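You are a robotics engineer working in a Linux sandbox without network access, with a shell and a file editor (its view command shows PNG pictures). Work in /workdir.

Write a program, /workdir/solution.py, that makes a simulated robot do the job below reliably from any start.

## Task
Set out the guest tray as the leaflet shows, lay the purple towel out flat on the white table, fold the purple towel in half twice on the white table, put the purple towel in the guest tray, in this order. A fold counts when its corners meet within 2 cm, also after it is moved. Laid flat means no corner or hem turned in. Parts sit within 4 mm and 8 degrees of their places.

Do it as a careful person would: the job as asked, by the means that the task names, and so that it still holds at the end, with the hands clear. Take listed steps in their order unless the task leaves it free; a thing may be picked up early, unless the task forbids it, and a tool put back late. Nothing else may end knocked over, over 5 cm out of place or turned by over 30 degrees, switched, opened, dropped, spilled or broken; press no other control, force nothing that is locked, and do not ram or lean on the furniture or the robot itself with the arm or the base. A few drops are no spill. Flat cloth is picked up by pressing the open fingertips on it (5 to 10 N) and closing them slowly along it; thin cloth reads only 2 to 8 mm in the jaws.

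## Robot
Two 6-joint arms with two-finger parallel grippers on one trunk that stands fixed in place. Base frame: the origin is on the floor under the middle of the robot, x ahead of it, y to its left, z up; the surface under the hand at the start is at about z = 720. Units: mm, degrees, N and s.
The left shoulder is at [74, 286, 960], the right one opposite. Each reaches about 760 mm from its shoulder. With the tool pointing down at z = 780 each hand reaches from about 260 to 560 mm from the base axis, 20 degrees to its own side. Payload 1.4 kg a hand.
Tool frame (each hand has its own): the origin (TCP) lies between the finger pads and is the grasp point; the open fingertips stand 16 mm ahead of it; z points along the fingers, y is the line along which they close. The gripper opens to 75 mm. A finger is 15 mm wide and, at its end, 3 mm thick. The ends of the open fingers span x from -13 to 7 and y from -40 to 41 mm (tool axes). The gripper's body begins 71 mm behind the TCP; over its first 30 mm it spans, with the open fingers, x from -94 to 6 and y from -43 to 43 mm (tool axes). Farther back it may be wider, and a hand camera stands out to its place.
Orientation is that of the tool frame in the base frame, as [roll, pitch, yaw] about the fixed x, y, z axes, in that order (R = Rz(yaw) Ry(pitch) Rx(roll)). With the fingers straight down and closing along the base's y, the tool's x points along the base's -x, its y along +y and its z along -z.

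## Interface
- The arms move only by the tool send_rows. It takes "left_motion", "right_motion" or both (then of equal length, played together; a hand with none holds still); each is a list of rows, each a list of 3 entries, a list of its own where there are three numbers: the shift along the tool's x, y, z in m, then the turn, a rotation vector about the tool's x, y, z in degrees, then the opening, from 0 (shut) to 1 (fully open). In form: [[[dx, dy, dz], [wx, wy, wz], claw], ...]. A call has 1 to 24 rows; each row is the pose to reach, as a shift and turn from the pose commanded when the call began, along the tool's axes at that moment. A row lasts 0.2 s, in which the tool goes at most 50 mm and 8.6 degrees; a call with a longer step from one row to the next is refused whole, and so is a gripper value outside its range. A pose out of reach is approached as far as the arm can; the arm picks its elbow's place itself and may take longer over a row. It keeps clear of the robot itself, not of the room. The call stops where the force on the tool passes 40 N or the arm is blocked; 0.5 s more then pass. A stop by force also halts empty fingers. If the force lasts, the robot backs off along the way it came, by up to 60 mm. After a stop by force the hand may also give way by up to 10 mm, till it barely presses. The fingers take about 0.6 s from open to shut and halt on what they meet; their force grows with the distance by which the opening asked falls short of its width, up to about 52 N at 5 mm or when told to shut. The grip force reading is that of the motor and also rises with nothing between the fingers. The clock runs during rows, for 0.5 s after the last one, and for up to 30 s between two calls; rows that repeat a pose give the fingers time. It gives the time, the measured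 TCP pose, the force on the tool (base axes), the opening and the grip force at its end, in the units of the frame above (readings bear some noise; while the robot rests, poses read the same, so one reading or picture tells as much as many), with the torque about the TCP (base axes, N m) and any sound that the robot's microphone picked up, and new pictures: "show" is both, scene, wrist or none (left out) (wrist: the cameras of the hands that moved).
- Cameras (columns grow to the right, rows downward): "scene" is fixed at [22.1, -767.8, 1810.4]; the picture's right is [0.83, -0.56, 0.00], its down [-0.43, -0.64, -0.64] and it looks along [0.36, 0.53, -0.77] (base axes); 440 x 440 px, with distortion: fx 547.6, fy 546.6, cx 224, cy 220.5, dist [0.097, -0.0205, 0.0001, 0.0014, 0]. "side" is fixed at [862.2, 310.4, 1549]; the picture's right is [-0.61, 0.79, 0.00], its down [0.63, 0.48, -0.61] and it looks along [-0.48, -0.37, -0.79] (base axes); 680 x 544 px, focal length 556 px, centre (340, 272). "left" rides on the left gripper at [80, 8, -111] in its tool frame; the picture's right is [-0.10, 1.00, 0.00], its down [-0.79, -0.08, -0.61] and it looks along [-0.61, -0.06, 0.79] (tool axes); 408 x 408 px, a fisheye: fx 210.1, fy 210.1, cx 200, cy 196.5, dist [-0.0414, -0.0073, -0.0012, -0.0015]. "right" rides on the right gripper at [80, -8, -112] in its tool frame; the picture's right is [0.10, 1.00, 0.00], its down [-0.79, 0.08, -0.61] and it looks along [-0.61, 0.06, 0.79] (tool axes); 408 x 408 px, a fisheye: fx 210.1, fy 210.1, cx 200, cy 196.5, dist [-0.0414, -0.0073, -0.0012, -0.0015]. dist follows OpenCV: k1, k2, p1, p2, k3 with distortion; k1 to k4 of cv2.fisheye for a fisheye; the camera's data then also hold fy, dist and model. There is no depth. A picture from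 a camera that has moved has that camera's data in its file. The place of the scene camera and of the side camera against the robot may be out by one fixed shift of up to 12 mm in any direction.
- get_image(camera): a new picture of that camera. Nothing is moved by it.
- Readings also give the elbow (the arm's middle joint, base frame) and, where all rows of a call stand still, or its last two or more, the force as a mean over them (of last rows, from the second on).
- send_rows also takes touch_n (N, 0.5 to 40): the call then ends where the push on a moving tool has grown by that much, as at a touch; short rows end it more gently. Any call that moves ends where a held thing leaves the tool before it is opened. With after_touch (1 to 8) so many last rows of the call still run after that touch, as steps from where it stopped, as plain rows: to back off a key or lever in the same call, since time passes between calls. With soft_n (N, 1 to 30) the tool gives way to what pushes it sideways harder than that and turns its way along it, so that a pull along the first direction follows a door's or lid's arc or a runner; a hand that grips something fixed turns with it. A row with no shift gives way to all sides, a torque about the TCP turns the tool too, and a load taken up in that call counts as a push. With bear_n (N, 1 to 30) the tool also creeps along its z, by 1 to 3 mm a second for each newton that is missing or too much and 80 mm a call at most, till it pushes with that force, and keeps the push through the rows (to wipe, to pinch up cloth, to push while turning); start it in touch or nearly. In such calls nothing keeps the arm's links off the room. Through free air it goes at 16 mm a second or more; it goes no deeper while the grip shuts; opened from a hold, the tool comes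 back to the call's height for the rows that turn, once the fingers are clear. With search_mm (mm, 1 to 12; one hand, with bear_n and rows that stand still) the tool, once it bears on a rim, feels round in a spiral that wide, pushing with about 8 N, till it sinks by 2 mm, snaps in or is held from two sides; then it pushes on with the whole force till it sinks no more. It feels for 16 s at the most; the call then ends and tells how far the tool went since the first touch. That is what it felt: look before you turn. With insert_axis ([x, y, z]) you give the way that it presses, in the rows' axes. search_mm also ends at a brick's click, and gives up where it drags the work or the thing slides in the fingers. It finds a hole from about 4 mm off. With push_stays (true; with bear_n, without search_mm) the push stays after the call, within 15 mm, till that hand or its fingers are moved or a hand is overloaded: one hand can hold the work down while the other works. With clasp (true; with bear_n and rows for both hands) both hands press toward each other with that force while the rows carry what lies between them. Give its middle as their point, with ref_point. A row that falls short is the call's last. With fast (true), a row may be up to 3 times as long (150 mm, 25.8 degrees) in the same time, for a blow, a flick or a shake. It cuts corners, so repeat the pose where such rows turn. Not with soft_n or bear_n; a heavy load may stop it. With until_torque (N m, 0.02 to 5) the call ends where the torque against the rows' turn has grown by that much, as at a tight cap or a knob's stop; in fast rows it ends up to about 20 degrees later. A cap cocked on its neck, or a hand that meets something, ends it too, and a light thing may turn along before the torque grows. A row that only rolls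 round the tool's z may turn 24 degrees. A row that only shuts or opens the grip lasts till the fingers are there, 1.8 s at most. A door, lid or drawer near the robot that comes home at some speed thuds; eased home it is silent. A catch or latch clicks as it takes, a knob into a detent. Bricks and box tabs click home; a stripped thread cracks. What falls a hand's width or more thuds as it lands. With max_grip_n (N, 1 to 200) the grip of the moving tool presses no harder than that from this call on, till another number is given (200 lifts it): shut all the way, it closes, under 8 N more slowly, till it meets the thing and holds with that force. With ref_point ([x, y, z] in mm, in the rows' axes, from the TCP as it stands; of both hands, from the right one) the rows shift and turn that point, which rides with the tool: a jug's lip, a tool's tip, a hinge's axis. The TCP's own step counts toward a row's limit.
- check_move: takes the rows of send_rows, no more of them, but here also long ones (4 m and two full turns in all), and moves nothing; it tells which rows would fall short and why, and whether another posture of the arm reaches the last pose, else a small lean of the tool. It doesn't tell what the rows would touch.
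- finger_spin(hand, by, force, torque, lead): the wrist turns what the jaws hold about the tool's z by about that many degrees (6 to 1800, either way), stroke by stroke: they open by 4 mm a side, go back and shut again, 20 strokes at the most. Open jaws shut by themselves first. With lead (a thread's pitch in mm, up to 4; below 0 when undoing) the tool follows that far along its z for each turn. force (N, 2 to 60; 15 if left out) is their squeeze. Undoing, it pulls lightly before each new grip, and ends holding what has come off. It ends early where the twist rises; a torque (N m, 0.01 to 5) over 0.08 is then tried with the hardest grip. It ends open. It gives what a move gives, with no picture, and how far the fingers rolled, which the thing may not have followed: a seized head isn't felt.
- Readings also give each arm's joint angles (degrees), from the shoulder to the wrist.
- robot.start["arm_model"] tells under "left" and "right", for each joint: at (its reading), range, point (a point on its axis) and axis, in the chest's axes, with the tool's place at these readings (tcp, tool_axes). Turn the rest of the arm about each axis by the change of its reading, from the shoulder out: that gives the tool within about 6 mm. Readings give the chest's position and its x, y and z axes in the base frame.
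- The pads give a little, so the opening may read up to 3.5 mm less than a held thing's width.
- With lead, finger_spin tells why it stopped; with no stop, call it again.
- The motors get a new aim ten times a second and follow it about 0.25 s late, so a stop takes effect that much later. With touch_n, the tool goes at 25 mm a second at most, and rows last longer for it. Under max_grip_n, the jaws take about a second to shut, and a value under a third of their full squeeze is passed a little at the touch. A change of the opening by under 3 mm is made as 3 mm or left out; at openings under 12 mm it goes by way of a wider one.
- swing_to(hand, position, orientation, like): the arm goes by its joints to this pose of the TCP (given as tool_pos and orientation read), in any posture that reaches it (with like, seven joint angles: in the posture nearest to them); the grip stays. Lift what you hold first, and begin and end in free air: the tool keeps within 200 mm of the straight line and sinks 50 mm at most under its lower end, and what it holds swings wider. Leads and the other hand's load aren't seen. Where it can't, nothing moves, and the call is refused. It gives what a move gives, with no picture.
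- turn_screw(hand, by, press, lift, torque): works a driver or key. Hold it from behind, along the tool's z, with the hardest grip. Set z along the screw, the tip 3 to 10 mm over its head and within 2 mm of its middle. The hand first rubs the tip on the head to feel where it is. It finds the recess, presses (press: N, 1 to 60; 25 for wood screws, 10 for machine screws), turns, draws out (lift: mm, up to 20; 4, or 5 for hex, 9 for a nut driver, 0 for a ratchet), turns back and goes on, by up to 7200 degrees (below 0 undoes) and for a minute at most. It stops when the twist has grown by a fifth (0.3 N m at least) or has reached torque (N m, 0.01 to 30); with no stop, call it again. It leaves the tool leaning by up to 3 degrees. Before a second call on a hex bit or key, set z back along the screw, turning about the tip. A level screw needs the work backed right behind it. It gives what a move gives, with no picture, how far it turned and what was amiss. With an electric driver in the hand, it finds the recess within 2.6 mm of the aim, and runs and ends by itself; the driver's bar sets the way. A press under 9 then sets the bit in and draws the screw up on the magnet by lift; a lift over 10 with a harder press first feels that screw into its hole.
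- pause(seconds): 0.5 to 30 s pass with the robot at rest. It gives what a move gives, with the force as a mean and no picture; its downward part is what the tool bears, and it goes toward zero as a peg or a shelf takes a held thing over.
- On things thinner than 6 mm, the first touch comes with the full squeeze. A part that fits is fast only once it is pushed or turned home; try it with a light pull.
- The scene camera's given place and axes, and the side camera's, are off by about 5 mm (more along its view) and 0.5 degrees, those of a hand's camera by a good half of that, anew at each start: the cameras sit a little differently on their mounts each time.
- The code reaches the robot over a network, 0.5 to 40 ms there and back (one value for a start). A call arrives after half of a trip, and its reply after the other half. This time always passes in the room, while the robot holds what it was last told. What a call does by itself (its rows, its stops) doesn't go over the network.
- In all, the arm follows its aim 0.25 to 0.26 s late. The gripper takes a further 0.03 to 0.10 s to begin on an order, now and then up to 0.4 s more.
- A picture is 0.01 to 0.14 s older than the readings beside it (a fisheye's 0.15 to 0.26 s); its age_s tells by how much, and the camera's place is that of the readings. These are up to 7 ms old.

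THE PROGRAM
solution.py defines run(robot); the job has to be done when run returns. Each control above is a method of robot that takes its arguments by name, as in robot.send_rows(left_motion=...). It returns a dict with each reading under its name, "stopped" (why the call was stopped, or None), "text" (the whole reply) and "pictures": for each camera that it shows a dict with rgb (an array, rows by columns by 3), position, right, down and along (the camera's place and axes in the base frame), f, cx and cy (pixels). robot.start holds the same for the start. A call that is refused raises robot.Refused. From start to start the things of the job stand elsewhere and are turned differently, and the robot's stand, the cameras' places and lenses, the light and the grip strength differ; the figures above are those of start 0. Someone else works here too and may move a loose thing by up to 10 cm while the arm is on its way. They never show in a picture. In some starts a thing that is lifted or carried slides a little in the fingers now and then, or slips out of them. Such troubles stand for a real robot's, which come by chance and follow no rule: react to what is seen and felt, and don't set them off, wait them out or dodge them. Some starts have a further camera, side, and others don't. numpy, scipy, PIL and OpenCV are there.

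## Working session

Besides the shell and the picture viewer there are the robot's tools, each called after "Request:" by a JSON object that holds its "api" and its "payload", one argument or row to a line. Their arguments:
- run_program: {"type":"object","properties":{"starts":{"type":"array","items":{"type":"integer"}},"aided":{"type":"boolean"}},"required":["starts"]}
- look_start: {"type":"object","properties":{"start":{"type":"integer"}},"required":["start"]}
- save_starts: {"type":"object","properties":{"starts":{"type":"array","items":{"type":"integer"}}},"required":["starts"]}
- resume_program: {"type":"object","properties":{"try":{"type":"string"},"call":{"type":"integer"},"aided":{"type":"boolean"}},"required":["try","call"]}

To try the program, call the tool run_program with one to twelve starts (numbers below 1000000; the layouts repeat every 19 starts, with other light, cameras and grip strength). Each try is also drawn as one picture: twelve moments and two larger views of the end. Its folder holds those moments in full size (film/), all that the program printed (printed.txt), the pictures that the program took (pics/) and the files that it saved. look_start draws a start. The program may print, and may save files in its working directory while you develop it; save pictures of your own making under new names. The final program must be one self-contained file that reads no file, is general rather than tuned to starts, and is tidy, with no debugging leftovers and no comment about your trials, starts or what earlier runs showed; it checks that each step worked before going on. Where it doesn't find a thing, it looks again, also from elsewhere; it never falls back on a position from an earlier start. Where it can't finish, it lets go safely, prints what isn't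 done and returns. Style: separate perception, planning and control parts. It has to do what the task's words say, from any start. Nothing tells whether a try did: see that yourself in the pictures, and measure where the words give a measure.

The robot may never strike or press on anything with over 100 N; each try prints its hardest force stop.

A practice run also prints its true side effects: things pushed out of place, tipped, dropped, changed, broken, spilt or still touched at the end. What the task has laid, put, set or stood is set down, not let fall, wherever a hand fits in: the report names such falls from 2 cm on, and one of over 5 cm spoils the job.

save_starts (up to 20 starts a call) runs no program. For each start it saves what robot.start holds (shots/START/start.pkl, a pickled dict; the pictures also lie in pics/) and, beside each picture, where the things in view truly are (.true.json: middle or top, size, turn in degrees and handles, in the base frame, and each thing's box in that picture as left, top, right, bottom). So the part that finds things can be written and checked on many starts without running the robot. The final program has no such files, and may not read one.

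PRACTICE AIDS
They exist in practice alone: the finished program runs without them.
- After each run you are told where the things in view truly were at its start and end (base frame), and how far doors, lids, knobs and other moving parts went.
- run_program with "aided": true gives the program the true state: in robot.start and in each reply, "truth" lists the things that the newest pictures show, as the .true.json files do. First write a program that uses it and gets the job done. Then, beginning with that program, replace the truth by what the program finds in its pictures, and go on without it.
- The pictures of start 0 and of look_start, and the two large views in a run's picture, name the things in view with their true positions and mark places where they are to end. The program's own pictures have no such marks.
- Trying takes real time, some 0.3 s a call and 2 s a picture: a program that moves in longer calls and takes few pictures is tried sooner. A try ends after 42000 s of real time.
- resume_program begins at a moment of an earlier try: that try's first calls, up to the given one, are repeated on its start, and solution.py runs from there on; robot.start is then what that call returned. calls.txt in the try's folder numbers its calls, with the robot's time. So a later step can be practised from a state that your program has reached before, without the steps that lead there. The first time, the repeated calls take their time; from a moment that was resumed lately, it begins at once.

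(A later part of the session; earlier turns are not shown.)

```bash
cd /workdir && cat src/i_towel_plan.py src/m_towel.py
```

```text
# =============================================================================
# Planning: the towel
# =============================================================================

AHEAD, LEFT = vec(1.0, 0.0), vec(0.0, 1.0)


def turned(way, degrees):
    return turn([0, 0, degrees])[:2, :2] @ way


class Workplace:
    """Where the towel is worked on: left of the board, clear of the robot, in reach of both hands."""

    def __init__(self, board):
        self.board_side = board.p[1] + BOARD_HALF[1]
        self.right = float(np.clip(20.0, self.board_side + 45, self.board_side + 100))
        self.middle = self.right + TOWEL_WIDTH / 2
        self.near = max(240.0, board.p[0] - BOARD_HALF[0] - 10)
        self.far = 682.0
        self.fold_lines = {1: 292.0, 2: 312.0}
        self.turned = vec(428.0, self.middle - 20)
        self.bounds = vec(130.0, self.board_side - 120), vec(800.0, self.board_side + 520)


class Pull:
    """Fingertips pressed on the cloth draw it along. They begin at `start`, and each leg adds stations."""

    def __init__(self, start, yaw):
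        self.stations = [(start, yaw)]

    def by(self, shift, swing=0.0):
        start, yaw = self.stations[-1]
        count = math.ceil(max(norm(shift) / 45, abs(swing) / 12))
        self.stations += [(start + shift * k / count, yaw + swing * k / count) for k in range(1, count + 1)]
        return self

    def around(self, lever, swing):
        """Swings about the point that lies `lever` from the fingers."""
        start, yaw = self.stations[-1]
        for angle in np.linspace(0, swing, math.ceil(abs(swing) / 12) + 1)[1:]:
            self.stations.append((start + lever - turned(lever, angle), yaw + angle))
        return self

    def poses(self, model, z):
        poses = []
        for place, yaw in self.stations:
            clear_of_body = min(0.0, (place[0] - 295) * 0.3) * max(0.0, math.cos(math.radians(yaw)))
            poses.append(tips_level_at(model, at_height(place, z), yaw, clear_of_body))
        return poses


def next_pull(towel, place):
    """The pull that takes the towel further toward lying flat in its place; None once it does."""
    far, near = (towel.far_right + towel.far_left) / 2, (towel.near_right + towel.near_left) / 2
    far_way = -left_of(unit(towel.far_left - towel.far_right))
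    near_way = -left_of(unit(towel.near_left - towel.near_right))
    slack = TOWEL_LENGTH - towel.lengths
    misplaced = (min(towel.near_right[0], towel.near_left[0]) < 218 or towel.near_right[0] > place.near + 75
                 or abs(heading(near_way)) > 14 or not -30 < near[1] - place.middle < 45)
    if slack.max() < 14 and not misplaced:
        return None
    room_ahead = place.far - far[0]
    if slack.min() > 40 or misplaced:
        if room_ahead > 30:
            start, way, end = far - far_way * 22, far_way, vec(place.far - 22, place.middle + 10)
        else:
            start, way, end = near + near_way * 22, near_way, vec(place.near + 10, place.middle)
        return Pull(start, heading(way)).by(end - start, -heading(way))
    side = towel.left * (80 if slack[1] > slack[0] else -80)
    if near[0] - place.near > room_ahead:
        start, way = near + near_way * 22 + side, -towel.ahead
    else:
        start, way = far - far_way * 22 + side, towel.ahead
    return Pull(start, heading(towel.ahead)).by(way * (slack.max() + 25))


def tow(towel, swing, target):
    """The pull that turns the towel by `swing` and takes its middle nearest to the target.

    Drawn by one edge, the cloth follows like a trailer: it stays flat, and turns about a point beyond its middle.
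    """
    choices = []
    for way, half in zip((towel.ahead, towel.left, -towel.ahead, -towel.left), np.tile(towel.half, 2)):
        hitch = half - 30
        pivot = 0.32 * norm(towel.half) ** 2 / hitch
        rest = target - towel.middle - pivot * (turned(way, swing) - way)
        drawn = way * np.clip(rest @ way, 0, 140)
        yaw = wrap(heading(way) + swing / 2 + 20, 180) - 20 - swing / 2
        choices.append((norm(rest - drawn), Pull(towel.middle + way * hitch, yaw).by(drawn).around(-way * (hitch + pivot), swing)))
    return min(choices, key=lambda choice: choice[0])[1]


def next_turn(towel, place):
    """The pull that takes the doubled towel further toward lying with its hems on the right; None once it does."""
    across_stripes = towel.ahead if towel.hems[0] else towel.left
    swing = -45 - wrap(heading(across_stripes) + 45, 180)
    if swing < -65:
        return tow(towel, swing / 2, towel.middle + vec(38, 90))
    off = towel.middle - place.turned
    if abs(swing) < 14 and min(towel.near_left[0], towel.near_right[0]) > 262 and off[0] < 50 and abs(off[1]) < 38:
        return None
    return tow(towel, swing, place.turned)


class End:
    """One end of the edge that a fold takes over, with the corner that it has to meet."""

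    def __init__(self, arm, corner, flank, lean):
        self.arm, self.corner, self.flank, self.lean = arm, corner, flank, lean
        self.goal = None


class Fold:
    """The near edge is pinched near both its ends, lifted, and laid over onto the far edge.

    One finger stands on the table and one on the cloth, `bite` from the edge. The tuck between them
    unrolls the way the edge is carried.
    """

    def __init__(self, towel, layers, place, left, right):
        self.layers, self.hems, self.way = layers, towel.hems, towel.ahead
        self.length = TOWEL_LENGTH if layers == 1 else TOWEL_WIDTH
        self.bite, self.inset = TUNE["bite", layers], (20.0 if layers == 1 else 26.0)
        self.opening = self.bite + TUNE["outside", layers]
        self.top = TABLE + layers * LAYER
        self.free = self.length / 2 - self.bite
        leans = (0.0, 0.0) if layers == 1 else TUNE["leans"]
        self.ends = [End(right, towel.near_right, -1, leans[0]), End(left, towel.near_left, 1, leans[1])]
        self.middle = towel.middle + self.way * (place.fold_lines[layers] - towel.middle[0]) / self.way[0]

    def side(self, end):
        return left_of(self.way) * end.flank

    @property
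    def yaw(self):
        return heading(self.way) + 90

    def pinch_pose(self, end):
        middle = end.corner + self.way * (self.bite - self.opening / 2) - self.side(end) * self.inset
        return tips_level_at(end.arm.model, at_height(middle, TABLE + self.layers), self.yaw, end.lean)

    def raised(self):
        """Poses that lift the edge and draw the rest of the cloth till its middle is near the fold's line."""
        span = norm(self.ends[0].arm.tip[:2] - self.ends[1].arm.tip[:2])
        poses = {}
        for end in self.ends:
            place = self.middle - self.way * 38 + self.side(end) * span / 2
            end.goal = place + self.way * (self.length / 2 + 38) + self.side(end) * self.inset
            high = tips_at(end.arm.model, at_height(place, TABLE + 1.42 * self.free - 19), self.yaw, end.lean)
            poses[end.arm] = [end.arm.pose.shifted(UP * 30), high]
        return poses

    def square_to_goals(self):
        self.way = left_of(unit(self.ends[0].goal - self.ends[1].goal))

    def pose(self, end, short, height):
        place = end.goal - self.way * short - self.side(end) * self.inset + left_of(self.way) * TUNE['drift', self.layers]
        return tips_at(end.arm.model, at_height(place, self.top + height), self.yaw, end.lean)

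    def arc(self, end, lowest):
        """Keeps the lifted cloth just slack enough that the fold doesn't roll beyond the middle."""
        heights = np.linspace(self.free, lowest, 4)
        return [self.pose(end, height + self.bite + spare + TUNE['back', self.layers, end.flank], height) for height, spare in zip(heights, (22, 4, -8, -17))]


class Carry:
    """The folded towel is pinched from above near one end, hung from there and laid into the bay along its length."""

    def __init__(self, towel, tray, model):
        self.model, self.sense = model, TUNE["sense"]
        self.opening = TUNE["opening"]
        length = towel.widths.mean()
        self.hanging = length - self.opening - TUNE["tail"]
        self.pick_way, self.pick_yaw = towel.left * self.sense, heading(towel.ahead)
        self.grip = towel.middle + self.pick_way * (self.hanging + self.opening / 2 - length / 2)
        self.way = tray.R[:2, 0] * self.sense
        self.foot = tray.outward(at_height(BAY, 0))[:2] - self.way * length / 2
        self.yaw = tray.yaw - 90

    def pinch_pose(self):
        return tips_level_at(self.model, at_height(self.grip, TABLE + 8), self.pick_yaw)

    def pose(self, along, z):
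        return tips_level_at(self.model, at_height(self.foot + self.way * along, z), self.yaw, 14.0)

    def way_over(self, start):
        height = TRAY_TOP + self.hanging + 60
        lifted = start.shifted(at_height(-self.pick_way * 0.6 * self.hanging, 0.7 * self.hanging))
        return [start.shifted(UP * 25), lifted, at_level(lifted, height + FINGERTIP), self.pose(0, height)]

    def way_down(self):
        shares = ((0.03, 1.0), (0.35, 0.86), (0.7, 0.58), (0.95, 0.3))
        return [self.pose(along * self.hanging, TRAY_FLOOR + up * (self.hanging + 32)) for along, up in shares] + [
            self.pose(self.hanging + 8, TRAY_FLOOR + 16)]


def at_level(pose, z):
    return Pose(at_height(pose.p, z), pose.R)


# =============================================================================
# The job: the towel
# =============================================================================

PINCH_PRESS = 8.0
PULL_PRESS = 5.0
LEAST_CLOTH = 1.5


class TowelWork:
    def __init__(self, body, scene):
        self.body, self.scene = body, scene
        self.left, self.right = body.left, body.right
        self.place = Workplace(scene.board)

    def park_right(self):
        arm = self.right
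        arm.move(in_reach(arm.model, at_height(arm.pose.p, max(arm.pose.p[2], 870)), arm.pose.yaw - 180),
                 in_reach(arm.model, (330, self.place.board_side - 190, 920), 50.0))

    def park_right_far(self):
        self.right.move(in_reach(self.right.model, (200, -560, 950), -40.0))

    def survey(self, layers, xs):
        """The towel's outline, seen by the left hand from above these x; once more from higher up if need be."""
        arm, views = self.left, []
        for z, sideways in ((930, 0), (990, 50), (990, -50)):
            for x in sorted(xs, key=lambda x: abs(x - arm.pose.p[0])):
                y = self.place.middle + (30 if layers < 2 else 0) + sideways
                arm.move(in_reach(arm.model, (x, y, z), 0.0), opening=0, dwell=2)
                views.append(self.scene.look(arm))
            towel = find_towel(ClothSight(*views), TABLE + layers * LAYER, *self.place.bounds)
            if towel is not None:
                trace("survey", towel.corners.astype(int).tolist(), towel.lengths, towel.widths, truth=True)  #dev
                self.sight = ClothSight(*views)
                return towel
        raise Trouble("the towel isn't found")

    def lay_flat(self):
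        for _ in range(8):
            towel = self.survey(1, (340, 520))
            pull = next_pull(towel, self.place)
            if pull is None:
                return towel
            self.draw(pull)
        raise Trouble("the towel doesn't lie flat")

    def turn_doubled(self, towel):
        for _ in range(6):
            pull = next_turn(towel, self.place)
            if pull is None:
                return towel
            self.draw(pull, 2)
            towel = self.survey(2, (350, 480))
        raise Trouble("the towel isn't turned for its second fold")

    def draw(self, pull, layers=1):
        arm = self.left
        touch = pull.poses(arm.model, TABLE + 2 * layers)[0]
        arm.move(touch.shifted(UP * 70), touch.shifted(UP * 14), opening=FULL_OPENING)
        self.press({arm: touch}, PULL_PRESS)
        z = TABLE + 2 * layers + arm.pose.p[2] - touch.p[2]
        arm.move(*pull.poses(arm.model, z)[1:], stride=20, swing=4, dwell=1)
        trace("drawn", *[(s[0], round(s[1])) for s in (pull.stations[0], pull.stations[-1])], arm.tip, arm.force, "z", round(z))  #dev
        arm.shift(UP * 6, rows=2, press=0)
        arm.shift(UP * 50)

    def press(self, poses, force):
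        """Sets the fingertips down at these poses and presses with about this force."""
        self.body.move({arm: [pose] for arm, pose in poses.items()}, rows=3, dwell=1, press=force)
        trace("pressed", *[(arm.tip, arm.force) for arm in poses])  #dev
        for _ in range(2):
            for arm in poses:
                arm.aim.press = max(arm.force[2], 0.0)
            if all(abs(arm.force[2] - force) < 2.5 for arm in poses):
                return
            self.body.move({arm: [at_level(pose, min(pose.p[2], arm.pose.p[2]) if arm.force[2] < 2 else arm.pose.p[2])]
                            for arm, pose in poses.items()}, rows=2, press=force)

    def pinch(self, poses, way, opening):
        """Presses the open fingertips down and shuts them slowly, the hands giving way along `way`."""
        arms = list(poses)
        self.press(poses, PINCH_PRESS)
        goals = {arm: [arm.pose.shifted(at_height(way * opening / 4, 0))] for arm in arms}
        for _ in range(3):
            rows = max(2, round(max(arm.aim.opening for arm in arms) / 8))
            if not self.body.move(goals, rows=rows, dwell=1, opening=0, press=PINCH_PRESS):
                break
            for arm in arms:
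                arm.aim.opening = arm.width
        trace("pinched", *[(arm.tip, arm.force, arm.width) for arm in arms])  #dev
        self.body.move({arm: [arm.pose.shifted(UP * 3)] for arm in arms}, rows=2, opening=0, press=0)

    def take_edge(self, fold):
        arms = [end.arm for end in fold.ends]
        for end in reversed(fold.ends):
            pose = fold.pinch_pose(end)
            end.arm.move(pose.shifted(UP * 90), pose.shifted(UP * 30), opening=fold.opening, dwell=2)
        for end in fold.ends:
            lines = ClothSight(end.arm.picture()).corner(end.corner, -fold.way, fold.side(end), fold.top, 22.0, fold.hems)
            trace("corner", end.corner, lines and lines[0].meet(lines[1]), truth=True)  #dev
            if lines is not None:
                end.corner = lines[0].meet(lines[1])
        poses = {end.arm: fold.pinch_pose(end) for end in fold.ends}
        self.body.move({arm: [pose.shifted(UP * 10)] for arm, pose in poses.items()}, rows=2)
        self.body.settle({arm: pose.shifted(UP * 10) for arm, pose in poses.items()}, tolerance=2.0, tries=1)
        self.pinch(poses, fold.way, fold.opening)
        if min(arm.width for arm in arms) < LEAST_CLOTH:
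            raise Trouble("the towel's edge isn't in the fingers")

    def find_goals(self, fold, reach):
        sights = {}
        for end in fold.ends:
            sights[end] = ClothSight(end.arm.picture())
            lines = sights[end].corner(end.goal, fold.way, fold.side(end), fold.top, reach, fold.hems)
            trace("goal", end.goal, lines and lines[0].meet(lines[1]), truth=end is fold.ends[1])  #dev
            if lines is not None:
                end.goal = lines[0].meet(lines[1])
        fold.square_to_goals()
        return sights

    def shortfall(self, fold, end, sight):
        """By how much the laid-over edge will stay short of its goal, from how much cloth the fold has taken."""
        inside = end.goal - fold.side(end) * 45
        loop = sight.edge(inside - fold.way * fold.length / 2, -fold.way, 60.0, fold.top + 3 * fold.layers, 30.0)
        by_loop = loop and 2 * (-loop.beyond(inside) - fold.length / 2 + 4)
        expected = 2 * STRIPE_PITCH + (0.8 * by_loop if loop else 15)
        stripe = fold.layers == 1 and sight.stripe(inside - fold.way * expected, fold.way, 60.0, fold.top + 6, 24.0) or None
        by_stripe = stripe and stripe.beyond(inside) - 2 * STRIPE_PITCH
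        trace("short", end.arm.side, "loop", by_loop and round(by_loop, 1), "stripe", by_stripe and round(by_stripe, 1), "tip", round((end.goal - end.arm.tip[:2]) @ fold.way), round((end.goal - end.arm.tip[:2]) @ fold.side(end)), round(end.arm.tip[2]), "w", end.arm.width)  #dev
        return by_stripe and by_stripe - TUNE["stripe", end.flank] if fold.layers == 1 else 0

    def fold(self, fold):
        self.take_edge(fold)
        self.body.move(fold.raised(), stride=24, swing=6, dwell=2)
        self.find_goals(fold, 45.0)
        lowest = 58.0 if fold.layers == 1 else 48.0
        self.body.move({end.arm: fold.arc(end, lowest) for end in fold.ends}, stride=22, swing=6, dwell=2)
        short = {end: lowest + fold.bite - 17 + TUNE['back', fold.layers, end.flank] for end in fold.ends}
        for reach in (26.0, 14.0, 14.0):
            sights = self.find_goals(fold, reach)
            missing = {end: self.shortfall(fold, end, sights[end]) or 0.0 for end in fold.ends}
            if max(missing.values()) < 4:
                break
            for end in fold.ends:
                short[end] = (end.goal - end.arm.tip[:2]) @ fold.way - np.clip(missing[end], 0, 20)
            self.body.move({end.arm: [fold.pose(end, short[end], lowest)] for end in fold.ends}, rows=2, dwell=1)
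        self.body.move({end.arm: [fold.pose(end, short[end] - TUNE["on", fold.layers], TUNE["low", fold.layers])] for end in fold.ends}, rows=3, dwell=2)
        sights = self.find_goals(fold, 12.0)  #dev
        [self.shortfall(fold, end, sights[end]) for end in fold.ends]  #dev
        self.unroll([end.arm for end in fold.ends], fold.way)

    def unroll(self, arms, way):
        """Opens the fingers with the trailing one at rest, then lets that one sweep the tuck open."""
        self.body.move({arm: [arm.pose.shifted(at_height(way * TUNE["sweep"][0], 4))] for arm in arms}, rows=4, dwell=1, opening=44)
        self.body.move({arm: [arm.pose.shifted(at_height(way * TUNE["sweep"][1], 22)), arm.pose.shifted(at_height(way * TUNE["sweep"][1], 110))]
                        for arm in arms}, stride=20)

    def fold_once(self, towel):
        self.fold(Fold(towel, 1, self.place, self.left, self.right))
        self.park_right()
        return self.survey(2, (430,))

    def fold_again(self, towel):
        self.fold(Fold(towel, 2, self.place, self.left, self.right))
        self.park_right()
        return self.survey(4, (410,))

    def carry(self, towel):
        arm = self.left
        self.park_right_far()
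        carry = Carry(towel, self.scene.tray, arm.model)
        pose = carry.pinch_pose()
        arm.move(pose.shifted(UP * 100), pose.shifted(UP * 22), opening=carry.opening, dwell=1)
        arm.settle(pose.shifted(UP * 22), tolerance=2.0, tries=1)
        self.pinch({arm: pose}, vec(0, 0), carry.opening)
        arm.move(*carry.way_over(arm.pose), stride=28, swing=6, dwell=2)
        self.scene.look(arm)
        trace("over", arm.tip, arm.width, truth=True)  #dev
        self.body.robot.get_image(camera="side" if "side" in self.body.robot.start["pictures"] else "scene")  #dev
        arm.move(*carry.way_down(), stride=18, swing=5, dwell=1)
        arm.picture()  #dev
        trace("down", arm.tip, arm.width, arm.force, truth=True)  #dev
        if TUNE["press"]:
            arm.move(carry.pose(carry.hanging + 8, TRAY_FLOOR + 8), rows=2, press=TUNE["press"])
        arm.shift(at_height(carry.way * (carry.opening / 2 - 6), 0), rows=8, dwell=1, opening=carry.opening)
        trace("opened", arm.tip, arm.width, arm.force)  #dev
        arm.shift(UP * 8, rows=2, press=0)
        arm.move(arm.pose.shifted(UP * 40), in_reach(arm.model, at_height(carry.foot + carry.way * 100 + LEFT * 60, 900), carry.yaw), dwell=2)
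```

```bash
cd /workdir && cat src/a_geometry.py src/b_shapes.py src/c_camera.py src/d_tray.py
```

```text
import math

import cv2
import numpy as np
from scipy import ndimage, optimize
from scipy.spatial.transform import Rotation

# =============================================================================
# Geometry
# =============================================================================

UP = np.array([0.0, 0.0, 1.0])
FINGERS_DOWN = np.diag([-1.0, 1.0, -1.0])


def vec(*values):
    return np.array(values, float)


def norm(v):
    return float(np.linalg.norm(v))


def unit(v):
    return np.asarray(v, float) / max(norm(v), 1e-9)


def at_height(xy, z):
    return vec(xy[0], xy[1], z)


def heading(v):
    return math.degrees(math.atan2(v[1], v[0]))


def direction(degrees):
    return vec(math.cos(math.radians(degrees)), math.sin(math.radians(degrees)))


def wrap(degrees, period=360.0):
    return (degrees + period / 2) % period - period / 2


def turn(rotation_vector):
    """Rotation matrix of a rotation vector in degrees."""
    return cv2.Rodrigues(np.radians(np.asarray(rotation_vector, float)))[0]


def turn_vector(matrix):
    return Rotation.from_matrix(matrix).as_rotvec(degrees=True)


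def hand_axes(yaw=0.0, lean=0.0, towards=None):
    """Fingers down, turned by yaw, their tips then swung by lean to the heading `towards`."""
    way = direction(yaw if towards is None else towards)
    return turn(vec(way[1], -way[0], 0.0) * lean) @ turn([0, 0, yaw]) @ FINGERS_DOWN


class Pose:
    """A rigid frame: place p in mm and axes R as columns."""

    def __init__(self, p=(0.0, 0.0, 0.0), R=None):
        self.p = np.array(p, float)
        self.R = np.eye(3) if R is None else np.array(R, float)

    def __matmul__(self, other):
        return Pose(self.p + self.R @ other.p, self.R @ other.R)

    def inverse(self):
        return Pose(-self.R.T @ self.p, self.R.T)

    def outward(self, points):
        return np.asarray(points, float) @ self.R.T + self.p

    def inward(self, points):
        return (np.asarray(points, float) - self.p) @ self.R

    def shifted(self, shift):
        return Pose(self.p + shift, self.R)

    def nudged(self, step):
        """Shifted by step[:3] and turned about its own origin by step[3:], in outer axes."""
        return Pose(self.p + step[:3], turn(step[3:]) @ self.R)

    def step_to(self, other):
        return np.r_[other.p - self.p, turn_vector(other.R @ self.R.T)]

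    def blend(self, other, share):
        return self.nudged(self.step_to(other) * share)

    @property
    def yaw(self):
        return heading(self.R[:, 0])


# =============================================================================
# Known shapes (mm). The world frame is the base frame, levelled on the tray.
# =============================================================================

TABLE = 720.0
BOARD = 728.0
TRAY_FLOOR = 734.0
TRAY_TOP = 754.0

# In the tray's frame: its middle is the origin, and the towel bay is on the +y side.
TRAY_HALF = vec(134.0, 153.0)
TRAY_WALL = 6.0
DIVIDER_Y = -36.1
BOTTLE_RINGS = [vec(x, -61.5) for x in (96.0, 32.0, -32.0, -96.0)]
JAR_RING = vec(63.8, -114.1)
DISH_FRAME = vec(-64.5, -113.0)
BAY = vec(0.0, 57.0)
BOARD_MIDDLE = vec(-10.3, -77.3)
BOARD_HALF = vec(165.0, 240.0)

# In the tool frame, with y counted from a finger's pad.
FULL_OPENING = 75.0
FINGERTIP = 16.0
FINGER_Z = vec(14.0, 6.0, -4.0, -16.0, -28.0, -40.0, -60.0)
FINGER_BACK_X = vec(-7.1, -14.5, -21.6, -29.1, -36.2, -45.0, -80.0)
FINGER_OUTER_Y = vec(-0.3, 2.3, 4.0, 6.1, 11.1, 16.1, 24.5)
FINGER_FRONT_X = 9.5
FINGER_END = vec(5.85, 1.5, FINGERTIP)

TOWEL_LENGTH = 410.0
TOWEL_WIDTH = 270.0
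STRIPE_PITCH = TOWEL_LENGTH / 6
STRIPE_WIDTH = 8.0
LAYER = 4.5


# =============================================================================
# Perception: pictures and edges
# =============================================================================

WHITE = 170.0


def sample(image, pixels):
    """Bilinear values of an image at an array of (column, row) pairs."""
    flat = pixels.reshape(-1, 2).astype(np.float32)
    padded = np.zeros((-(-len(flat) // 512) * 512 or 512, 2), np.float32)
    padded[:len(flat)] = flat
    values = cv2.remap(image, padded.reshape(-1, 512, 2), None, cv2.INTER_LINEAR, borderMode=cv2.BORDER_REPLICATE)
    return values.reshape((-1,) + image.shape[2:])[:len(flat)].reshape(pixels.shape[:-1] + image.shape[2:])


def camera_pose(picture):
    left, _, right = np.linalg.svd(np.array([picture["right"], picture["down"], picture["along"]], float).T)
    return Pose(picture["position"], left @ right)


class View:
    """A picture of a hand's fisheye camera, white-balanced on the table, with where it was taken from."""

    def __init__(self, picture, camera, mount, opening):
        self.focal = vec(picture["f"], picture.get("fy", picture["f"]))
        self.centre = vec(picture["cx"], picture["cy"])
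        self.bend = np.array(picture["dist"], float)
        self.camera, self.mount, self.opening = camera, mount, opening
        raw = np.asarray(picture["rgb"], np.float32)
        self.hidden = self._behind_gripper(raw.shape[:2])
        self.rgb = raw * (WHITE / self._table_colour(raw))
        self.grey = self.rgb.mean(axis=2)
        hsv = cv2.cvtColor(cv2.GaussianBlur(self.rgb, (0, 0), 0.8), cv2.COLOR_RGB2HSV)
        self.hue, self.saturation, self.value = cv2.split(hsv)

    @property
    def hand(self):
        return self.camera @ self.mount.inverse()

    def _distorted(self, angle):
        square = np.minimum(angle * angle, 2.0)
        return 1 + square * np.polyval(self.bend[::-1], square)

    def project(self, points, camera=None):
        local = (camera or self.camera).inward(points)
        off_axis = np.hypot(local[..., 0], local[..., 1]) + 1e-9
        angle = np.arctan2(off_axis, local[..., 2])
        return local[..., :2] * (angle * self._distorted(angle) / off_axis)[..., None] * self.focal + self.centre

    def sight(self, pixels):
        """World directions in which these pixels look."""
        flat = (np.asarray(pixels, float) - self.centre) / self.focal
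        radius = np.linalg.norm(flat, axis=-1) + 1e-9
        angle = radius
        for _ in range(8):
            angle = radius / self._distorted(angle)
        local = np.concatenate([flat * (np.sin(angle) / radius)[..., None], np.cos(angle)[..., None]], axis=-1)
        return local @ self.camera.R.T

    def on_plane(self, pixels, z):
        way = self.sight(pixels)
        return self.camera.p + way * ((z - self.camera.p[2]) / np.minimum(way[..., 2], -1e-3))[..., None]

    def shows(self, pixels):
        return sample(self.hidden, pixels) < 0.1

    def coloured(self, hue, width, saturation, value=30.0):
        near = np.abs(wrap(self.hue - hue)) < width
        return (near & (self.saturation > saturation) & (self.value > value)).astype(np.float32)

    def pale(self, value=95.0):
        return ((self.saturation < 0.2) & (self.value > value)).astype(np.float32)

    def unknown(self):
        """Pixels that show the robot itself, or nothing."""
        dark = ((self.value < 70) & (self.saturation < 0.22)).astype(np.uint8)
        return np.maximum(self.hidden, cv2.morphologyEx(dark, cv2.MORPH_OPEN, np.ones((5, 5))))

    def _behind_gripper(self, shape):
        rows, columns = np.indices(shape)
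        mask = (np.hypot(columns - self.centre[0], rows - self.centre[1]) > 0.99 * self.focal[0]).astype(np.uint8)
        mask[int(self.project(vec(5.0, 0.0, -52.0), self.mount)[1]):] = 1
        for side in (1, -1):
            inner, outer, end = finger_outline(self.opening, side, FINGER_Z)
            corners = self.project(np.vstack([end, outer, inner[::-1]]), self.mount)
            cv2.fillPoly(mask, [np.round(corners).astype(np.int32)], 1)
        return cv2.dilate(mask, np.ones((5, 5)), borderValue=1).astype(np.float32)

    def _table_colour(self, raw):
        rows, columns = np.indices(raw.shape[:2])[:, ::4, ::4]
        colours = raw[::4, ::4]
        top, low = colours.max(axis=2), colours.min(axis=2)
        downward = self.sight(np.stack([columns, rows], axis=-1))[..., 2] < -0.5
        table = downward & (self.hidden[::4, ::4] == 0) & (top > 95) & (top - low < 0.25 * top)
        return np.median(colours[table], axis=0) if table.sum() > 50 else np.full(3, WHITE, np.float32)


class Fit:
    """Fitted parameters, their information matrix, and how many of the edge points in sight agree."""

    def __init__(self, values, information, agreeing, in_sight):
        self.values, self.information = values, information
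        self.agreeing = int(agreeing)
        self.share = agreeing / max(in_sight, 1)


def outward_normals(pixels, ahead):
    along = ahead - pixels
    along /= np.linalg.norm(along, axis=1)[:, None] + 1e-9
    return np.c_[along[:, 1], -along[:, 0]]


def fit_edges(edges_at, spread, reaches, start=None):
    """Moves a model till its outline lies on edges in the picture.

    edges_at(values) gives (trace, normals, in_sight, rate): trace(values) are the outline's pixels, and
    rate(spots) tells how much each spot along each normal looks like that edge. The values are expected
    within `spread` of zero; `reaches` are the search lengths in pixels, round by round.
    """
    values = np.zeros(len(spread)) if start is None else np.array(start, float)
    prior = np.diag(1.0 / np.asarray(spread, float) ** 2)
    for reach in reaches:
        trace, normals, in_sight, rate = edges_at(values)
        pixels = trace(values)
        offsets = np.linspace(-reach, reach, 2 * min(int(4 * reach), 20) + 1)
        rating = rate(pixels[:, None] + normals[:, None] * offsets[None, :, None])
        if reach > 3:
            rating = rating * np.exp(-0.35 * (offsets / reach) ** 2)
        best = rating.argmax(axis=1)
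        found = in_sight & (rating.max(axis=1) > 0) & (best > 0) & (best < len(offsets) - 1)
        slopes = np.stack([np.sum((trace(values + 0.1 * axis) - pixels) * normals, axis=1) / 0.1
                           for axis in np.eye(len(values))], axis=1)[found]
        misses = offsets[best][found]
        step = np.zeros(len(values))
        for scale in (reach, reach / 2, reach / 4, reach / 4):
            weights = 1 / (1 + ((misses - slopes @ step) / scale) ** 2) ** 2
            information = slopes.T @ (slopes * weights[:, None])
            step = np.linalg.solve(information + prior, slopes.T @ (weights * misses) - prior @ values)
        values = values + step
    return Fit(values, information, np.sum(np.abs(misses - slopes @ step) < 0.8), in_sight.sum())


def finger_outline(opening, side, heights):
    """Inner edge, outer edge and end of one finger as its own camera sees it, in the tool frame."""
    pad, same = opening / 2, np.ones(len(heights))
    inner = np.c_[np.interp(-heights, -FINGER_Z, FINGER_BACK_X), same * side * (pad + 0.6), heights]
    outer = np.c_[same * FINGER_FRONT_X, side * (pad + np.interp(-heights, -FINGER_Z, FINGER_OUTER_Y)), heights]
    return inner, outer, (FINGER_END + vec(0, pad, 0)) * vec(1, side, 1)


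def measure_mount(view, given):
    """Where the camera sits on its hand, from the outline of the open fingers; None if that isn't clear."""
    heights = np.arange(11.0, -40.0, -2.0)
    points, ahead = [], []
    for side in (1, -1):
        inner, outer, end = finger_outline(view.opening, side, heights)
        inner_ahead = finger_outline(view.opening, side, heights + 0.5 * side)[0]
        outer_ahead = finger_outline(view.opening, side, heights - 0.5 * side)[1]
        points += [inner, outer, [end] * 4]
        ahead += [inner_ahead, outer_ahead, [end + vec(0, 0.5, 0)] * 4]
    points, ahead = np.vstack(points), np.vstack(ahead)

    def edges_at(values):
        normals = outward_normals(view.project(points, given.nudged(values)), view.project(ahead, given.nudged(values)))

        def rate(spots):
            step = sample(view.grey, spots + normals[:, None]) - sample(view.grey, spots - normals[:, None])
            finger = sample(view.value, spots - 2.5 * normals[:, None]) < 85
            return (step - 8) * finger

        return lambda v: view.project(points, given.nudged(v)), normals, np.ones(len(points), bool), rate

    fit = fit_edges(edges_at, vec(4, 4, 4, 0.3, 0.3, 0.3), (12, 8, 5, 3, 2, 2))
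    return fit.values if fit.share > 0.6 else None


# =============================================================================
# Perception: the tray
# =============================================================================


def on_floor(xy, yaw=0.0, z=0.0):
    return Pose(at_height(xy, z), turn([0, 0, yaw]))


def bamboo(view):
    return view.coloured(33, 15, 0.36, 45)


def tray_ridges():
    """Points on the tops of the tray's walls and rings, with the way across and the half width there."""
    ridges = []
    x, y = TRAY_HALF - TRAY_WALL / 2
    for first, last in (((-x, -y), (-x, y)), ((x, -y), (x, y)), ((-x, -y), (x, -y)), ((-x, y), (x, y)),
                        ((-x, DIVIDER_Y), (x, DIVIDER_Y))):
        along = unit(np.subtract(last, first))
        for length in np.arange(8.0, norm(np.subtract(last, first)) - 6, 6.0):
            ridges.append([*(first + along * length), TRAY_TOP, along[1], -along[0], 0, TRAY_WALL / 2])
    for middle, radius, top in [(ring, 17.9, 748.0) for ring in BOTTLE_RINGS] + [(JAR_RING, 26.7, 746.2)]:
        for angle in range(0, 360, 12):
            ridges.append([*(middle + direction(angle) * radius), top, *direction(angle), 0, 1.5])
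    ridges = np.array(ridges)
    return ridges[:, :3], ridges[:, 3:6], ridges[:, 6]


RIDGES = tray_ridges()


def fit_tray(view, tray, spread, reaches):
    """The shift and turn of the camera that lays the tray's ridges on those in the picture."""
    points, across, half_widths = tray.outward(RIDGES[0]), RIDGES[1] @ tray.R.T, RIDGES[2]
    warmth = view.rgb[..., 0] - 0.7 * view.rgb[..., 2]
    wood = bamboo(view)

    def edges_at(values):
        camera = view.camera.nudged(values)
        pixels = view.project(points, camera)
        normals = outward_normals(pixels, view.project(points + np.cross(across, UP), camera))
        along = np.c_[-normals[:, 1], normals[:, 0]]
        scale = np.abs(np.sum((view.project(points + across, camera) - pixels) * normals, axis=1))
        half = np.maximum(half_widths * scale, 0.9)

        def rate(spots):
            def level(offset):
                return sum(sample(warmth, spots + (normals * offset[:, None] + along * k)[:, None]) for k in (-1, 0, 1)) / 3

            flanks = [np.maximum(level(side * (half - 0.8)) - level(side * (half + 0.9)) + 3, 0) for side in (1, -1)]
            ridge = 2 * np.sqrt(flanks[0] * flanks[1]) - 11
            return np.minimum(ridge, 55) * (sample(wood, spots) > 0.3) * view.shows(spots)

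        return lambda v: view.project(points, view.camera.nudged(v)), normals, view.shows(pixels), rate

    return fit_edges(edges_at, spread, reaches)


def search_tray(view, yaws=(0.0,)):
    """Rough pose of the tray: the best match of its shape in a map of what is bamboo; None if there is none."""
    cell = 6.0
    xs, ys = np.arange(0.0, 900.0, cell), np.arange(-750.0, 450.0, cell)
    grid = np.stack(np.meshgrid(xs, ys, [TRAY_TOP - 8], indexing="ij"), axis=-1)[:, :, 0]
    pixels = view.project(grid)
    evidence = (2 * sample(bamboo(view), pixels) - 1) * (1 - sample(view.unknown(), pixels))
    around = np.stack(np.meshgrid(*[np.arange(-40, 41) * cell] * 2, [0.0], indexing="ij"), axis=-1)[:, :, 0]
    best, pose = 0.3, None
    for yaw in yaws:
        outside = (np.abs(on_floor((0, 0), yaw).inward(around)[..., :2]) - TRAY_HALF).max(axis=-1)
        shape = np.where(outside < 0, 1.0, np.where(outside < 30, -1.0, 0.0)).astype(np.float32)
        match = cv2.filter2D(evidence, -1, shape / np.abs(shape).sum(), borderType=cv2.BORDER_CONSTANT)
        i, j = np.unravel_index(match.argmax(), match.shape)
        if match[i, j] > best:
            best, pose = match[i, j], on_floor((xs[i], ys[j]), yaw)
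    return pose


def match_tray_area(view, tray):
    """The camera's pose that lays the tray's area on the bamboo in the picture, good to a few pixels."""
    flat = np.stack(np.meshgrid(np.arange(-175.0, 180, 10), np.arange(-195.0, 200, 10)), axis=-1).reshape(-1, 2)
    inside = np.all(np.abs(flat) < TRAY_HALF + 2, axis=1)
    points = tray.outward(np.c_[flat, np.full(len(flat), TRAY_TOP - 4)])
    known = 1 - view.unknown()
    values = np.zeros(6)
    for blur in (8.0, 4.0, 2.0):
        wood = cv2.GaussianBlur(bamboo(view) * known, (0, 0), blur) / (cv2.GaussianBlur(known, (0, 0), blur) + 1e-3)
        seen = sample(known, view.project(points, view.camera.nudged(values))) > 0.9

        def misses(v):
            return np.r_[sample(wood, view.project(points[seen], view.camera.nudged(v))) - inside[seen],
                         v / vec(25, 25, 10, 5, 5, 5)]

        for _ in range(5):
            slopes = np.stack([(misses(values + e) - misses(values - e)) / (2 * e.sum())
                               for e in np.diag([2, 2, 2, 0.5, 0.5, 0.5])], axis=1)
            values = values - np.linalg.solve(slopes.T @ slopes, slopes.T @ misses(values))
    return view.camera.nudged(values)
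```

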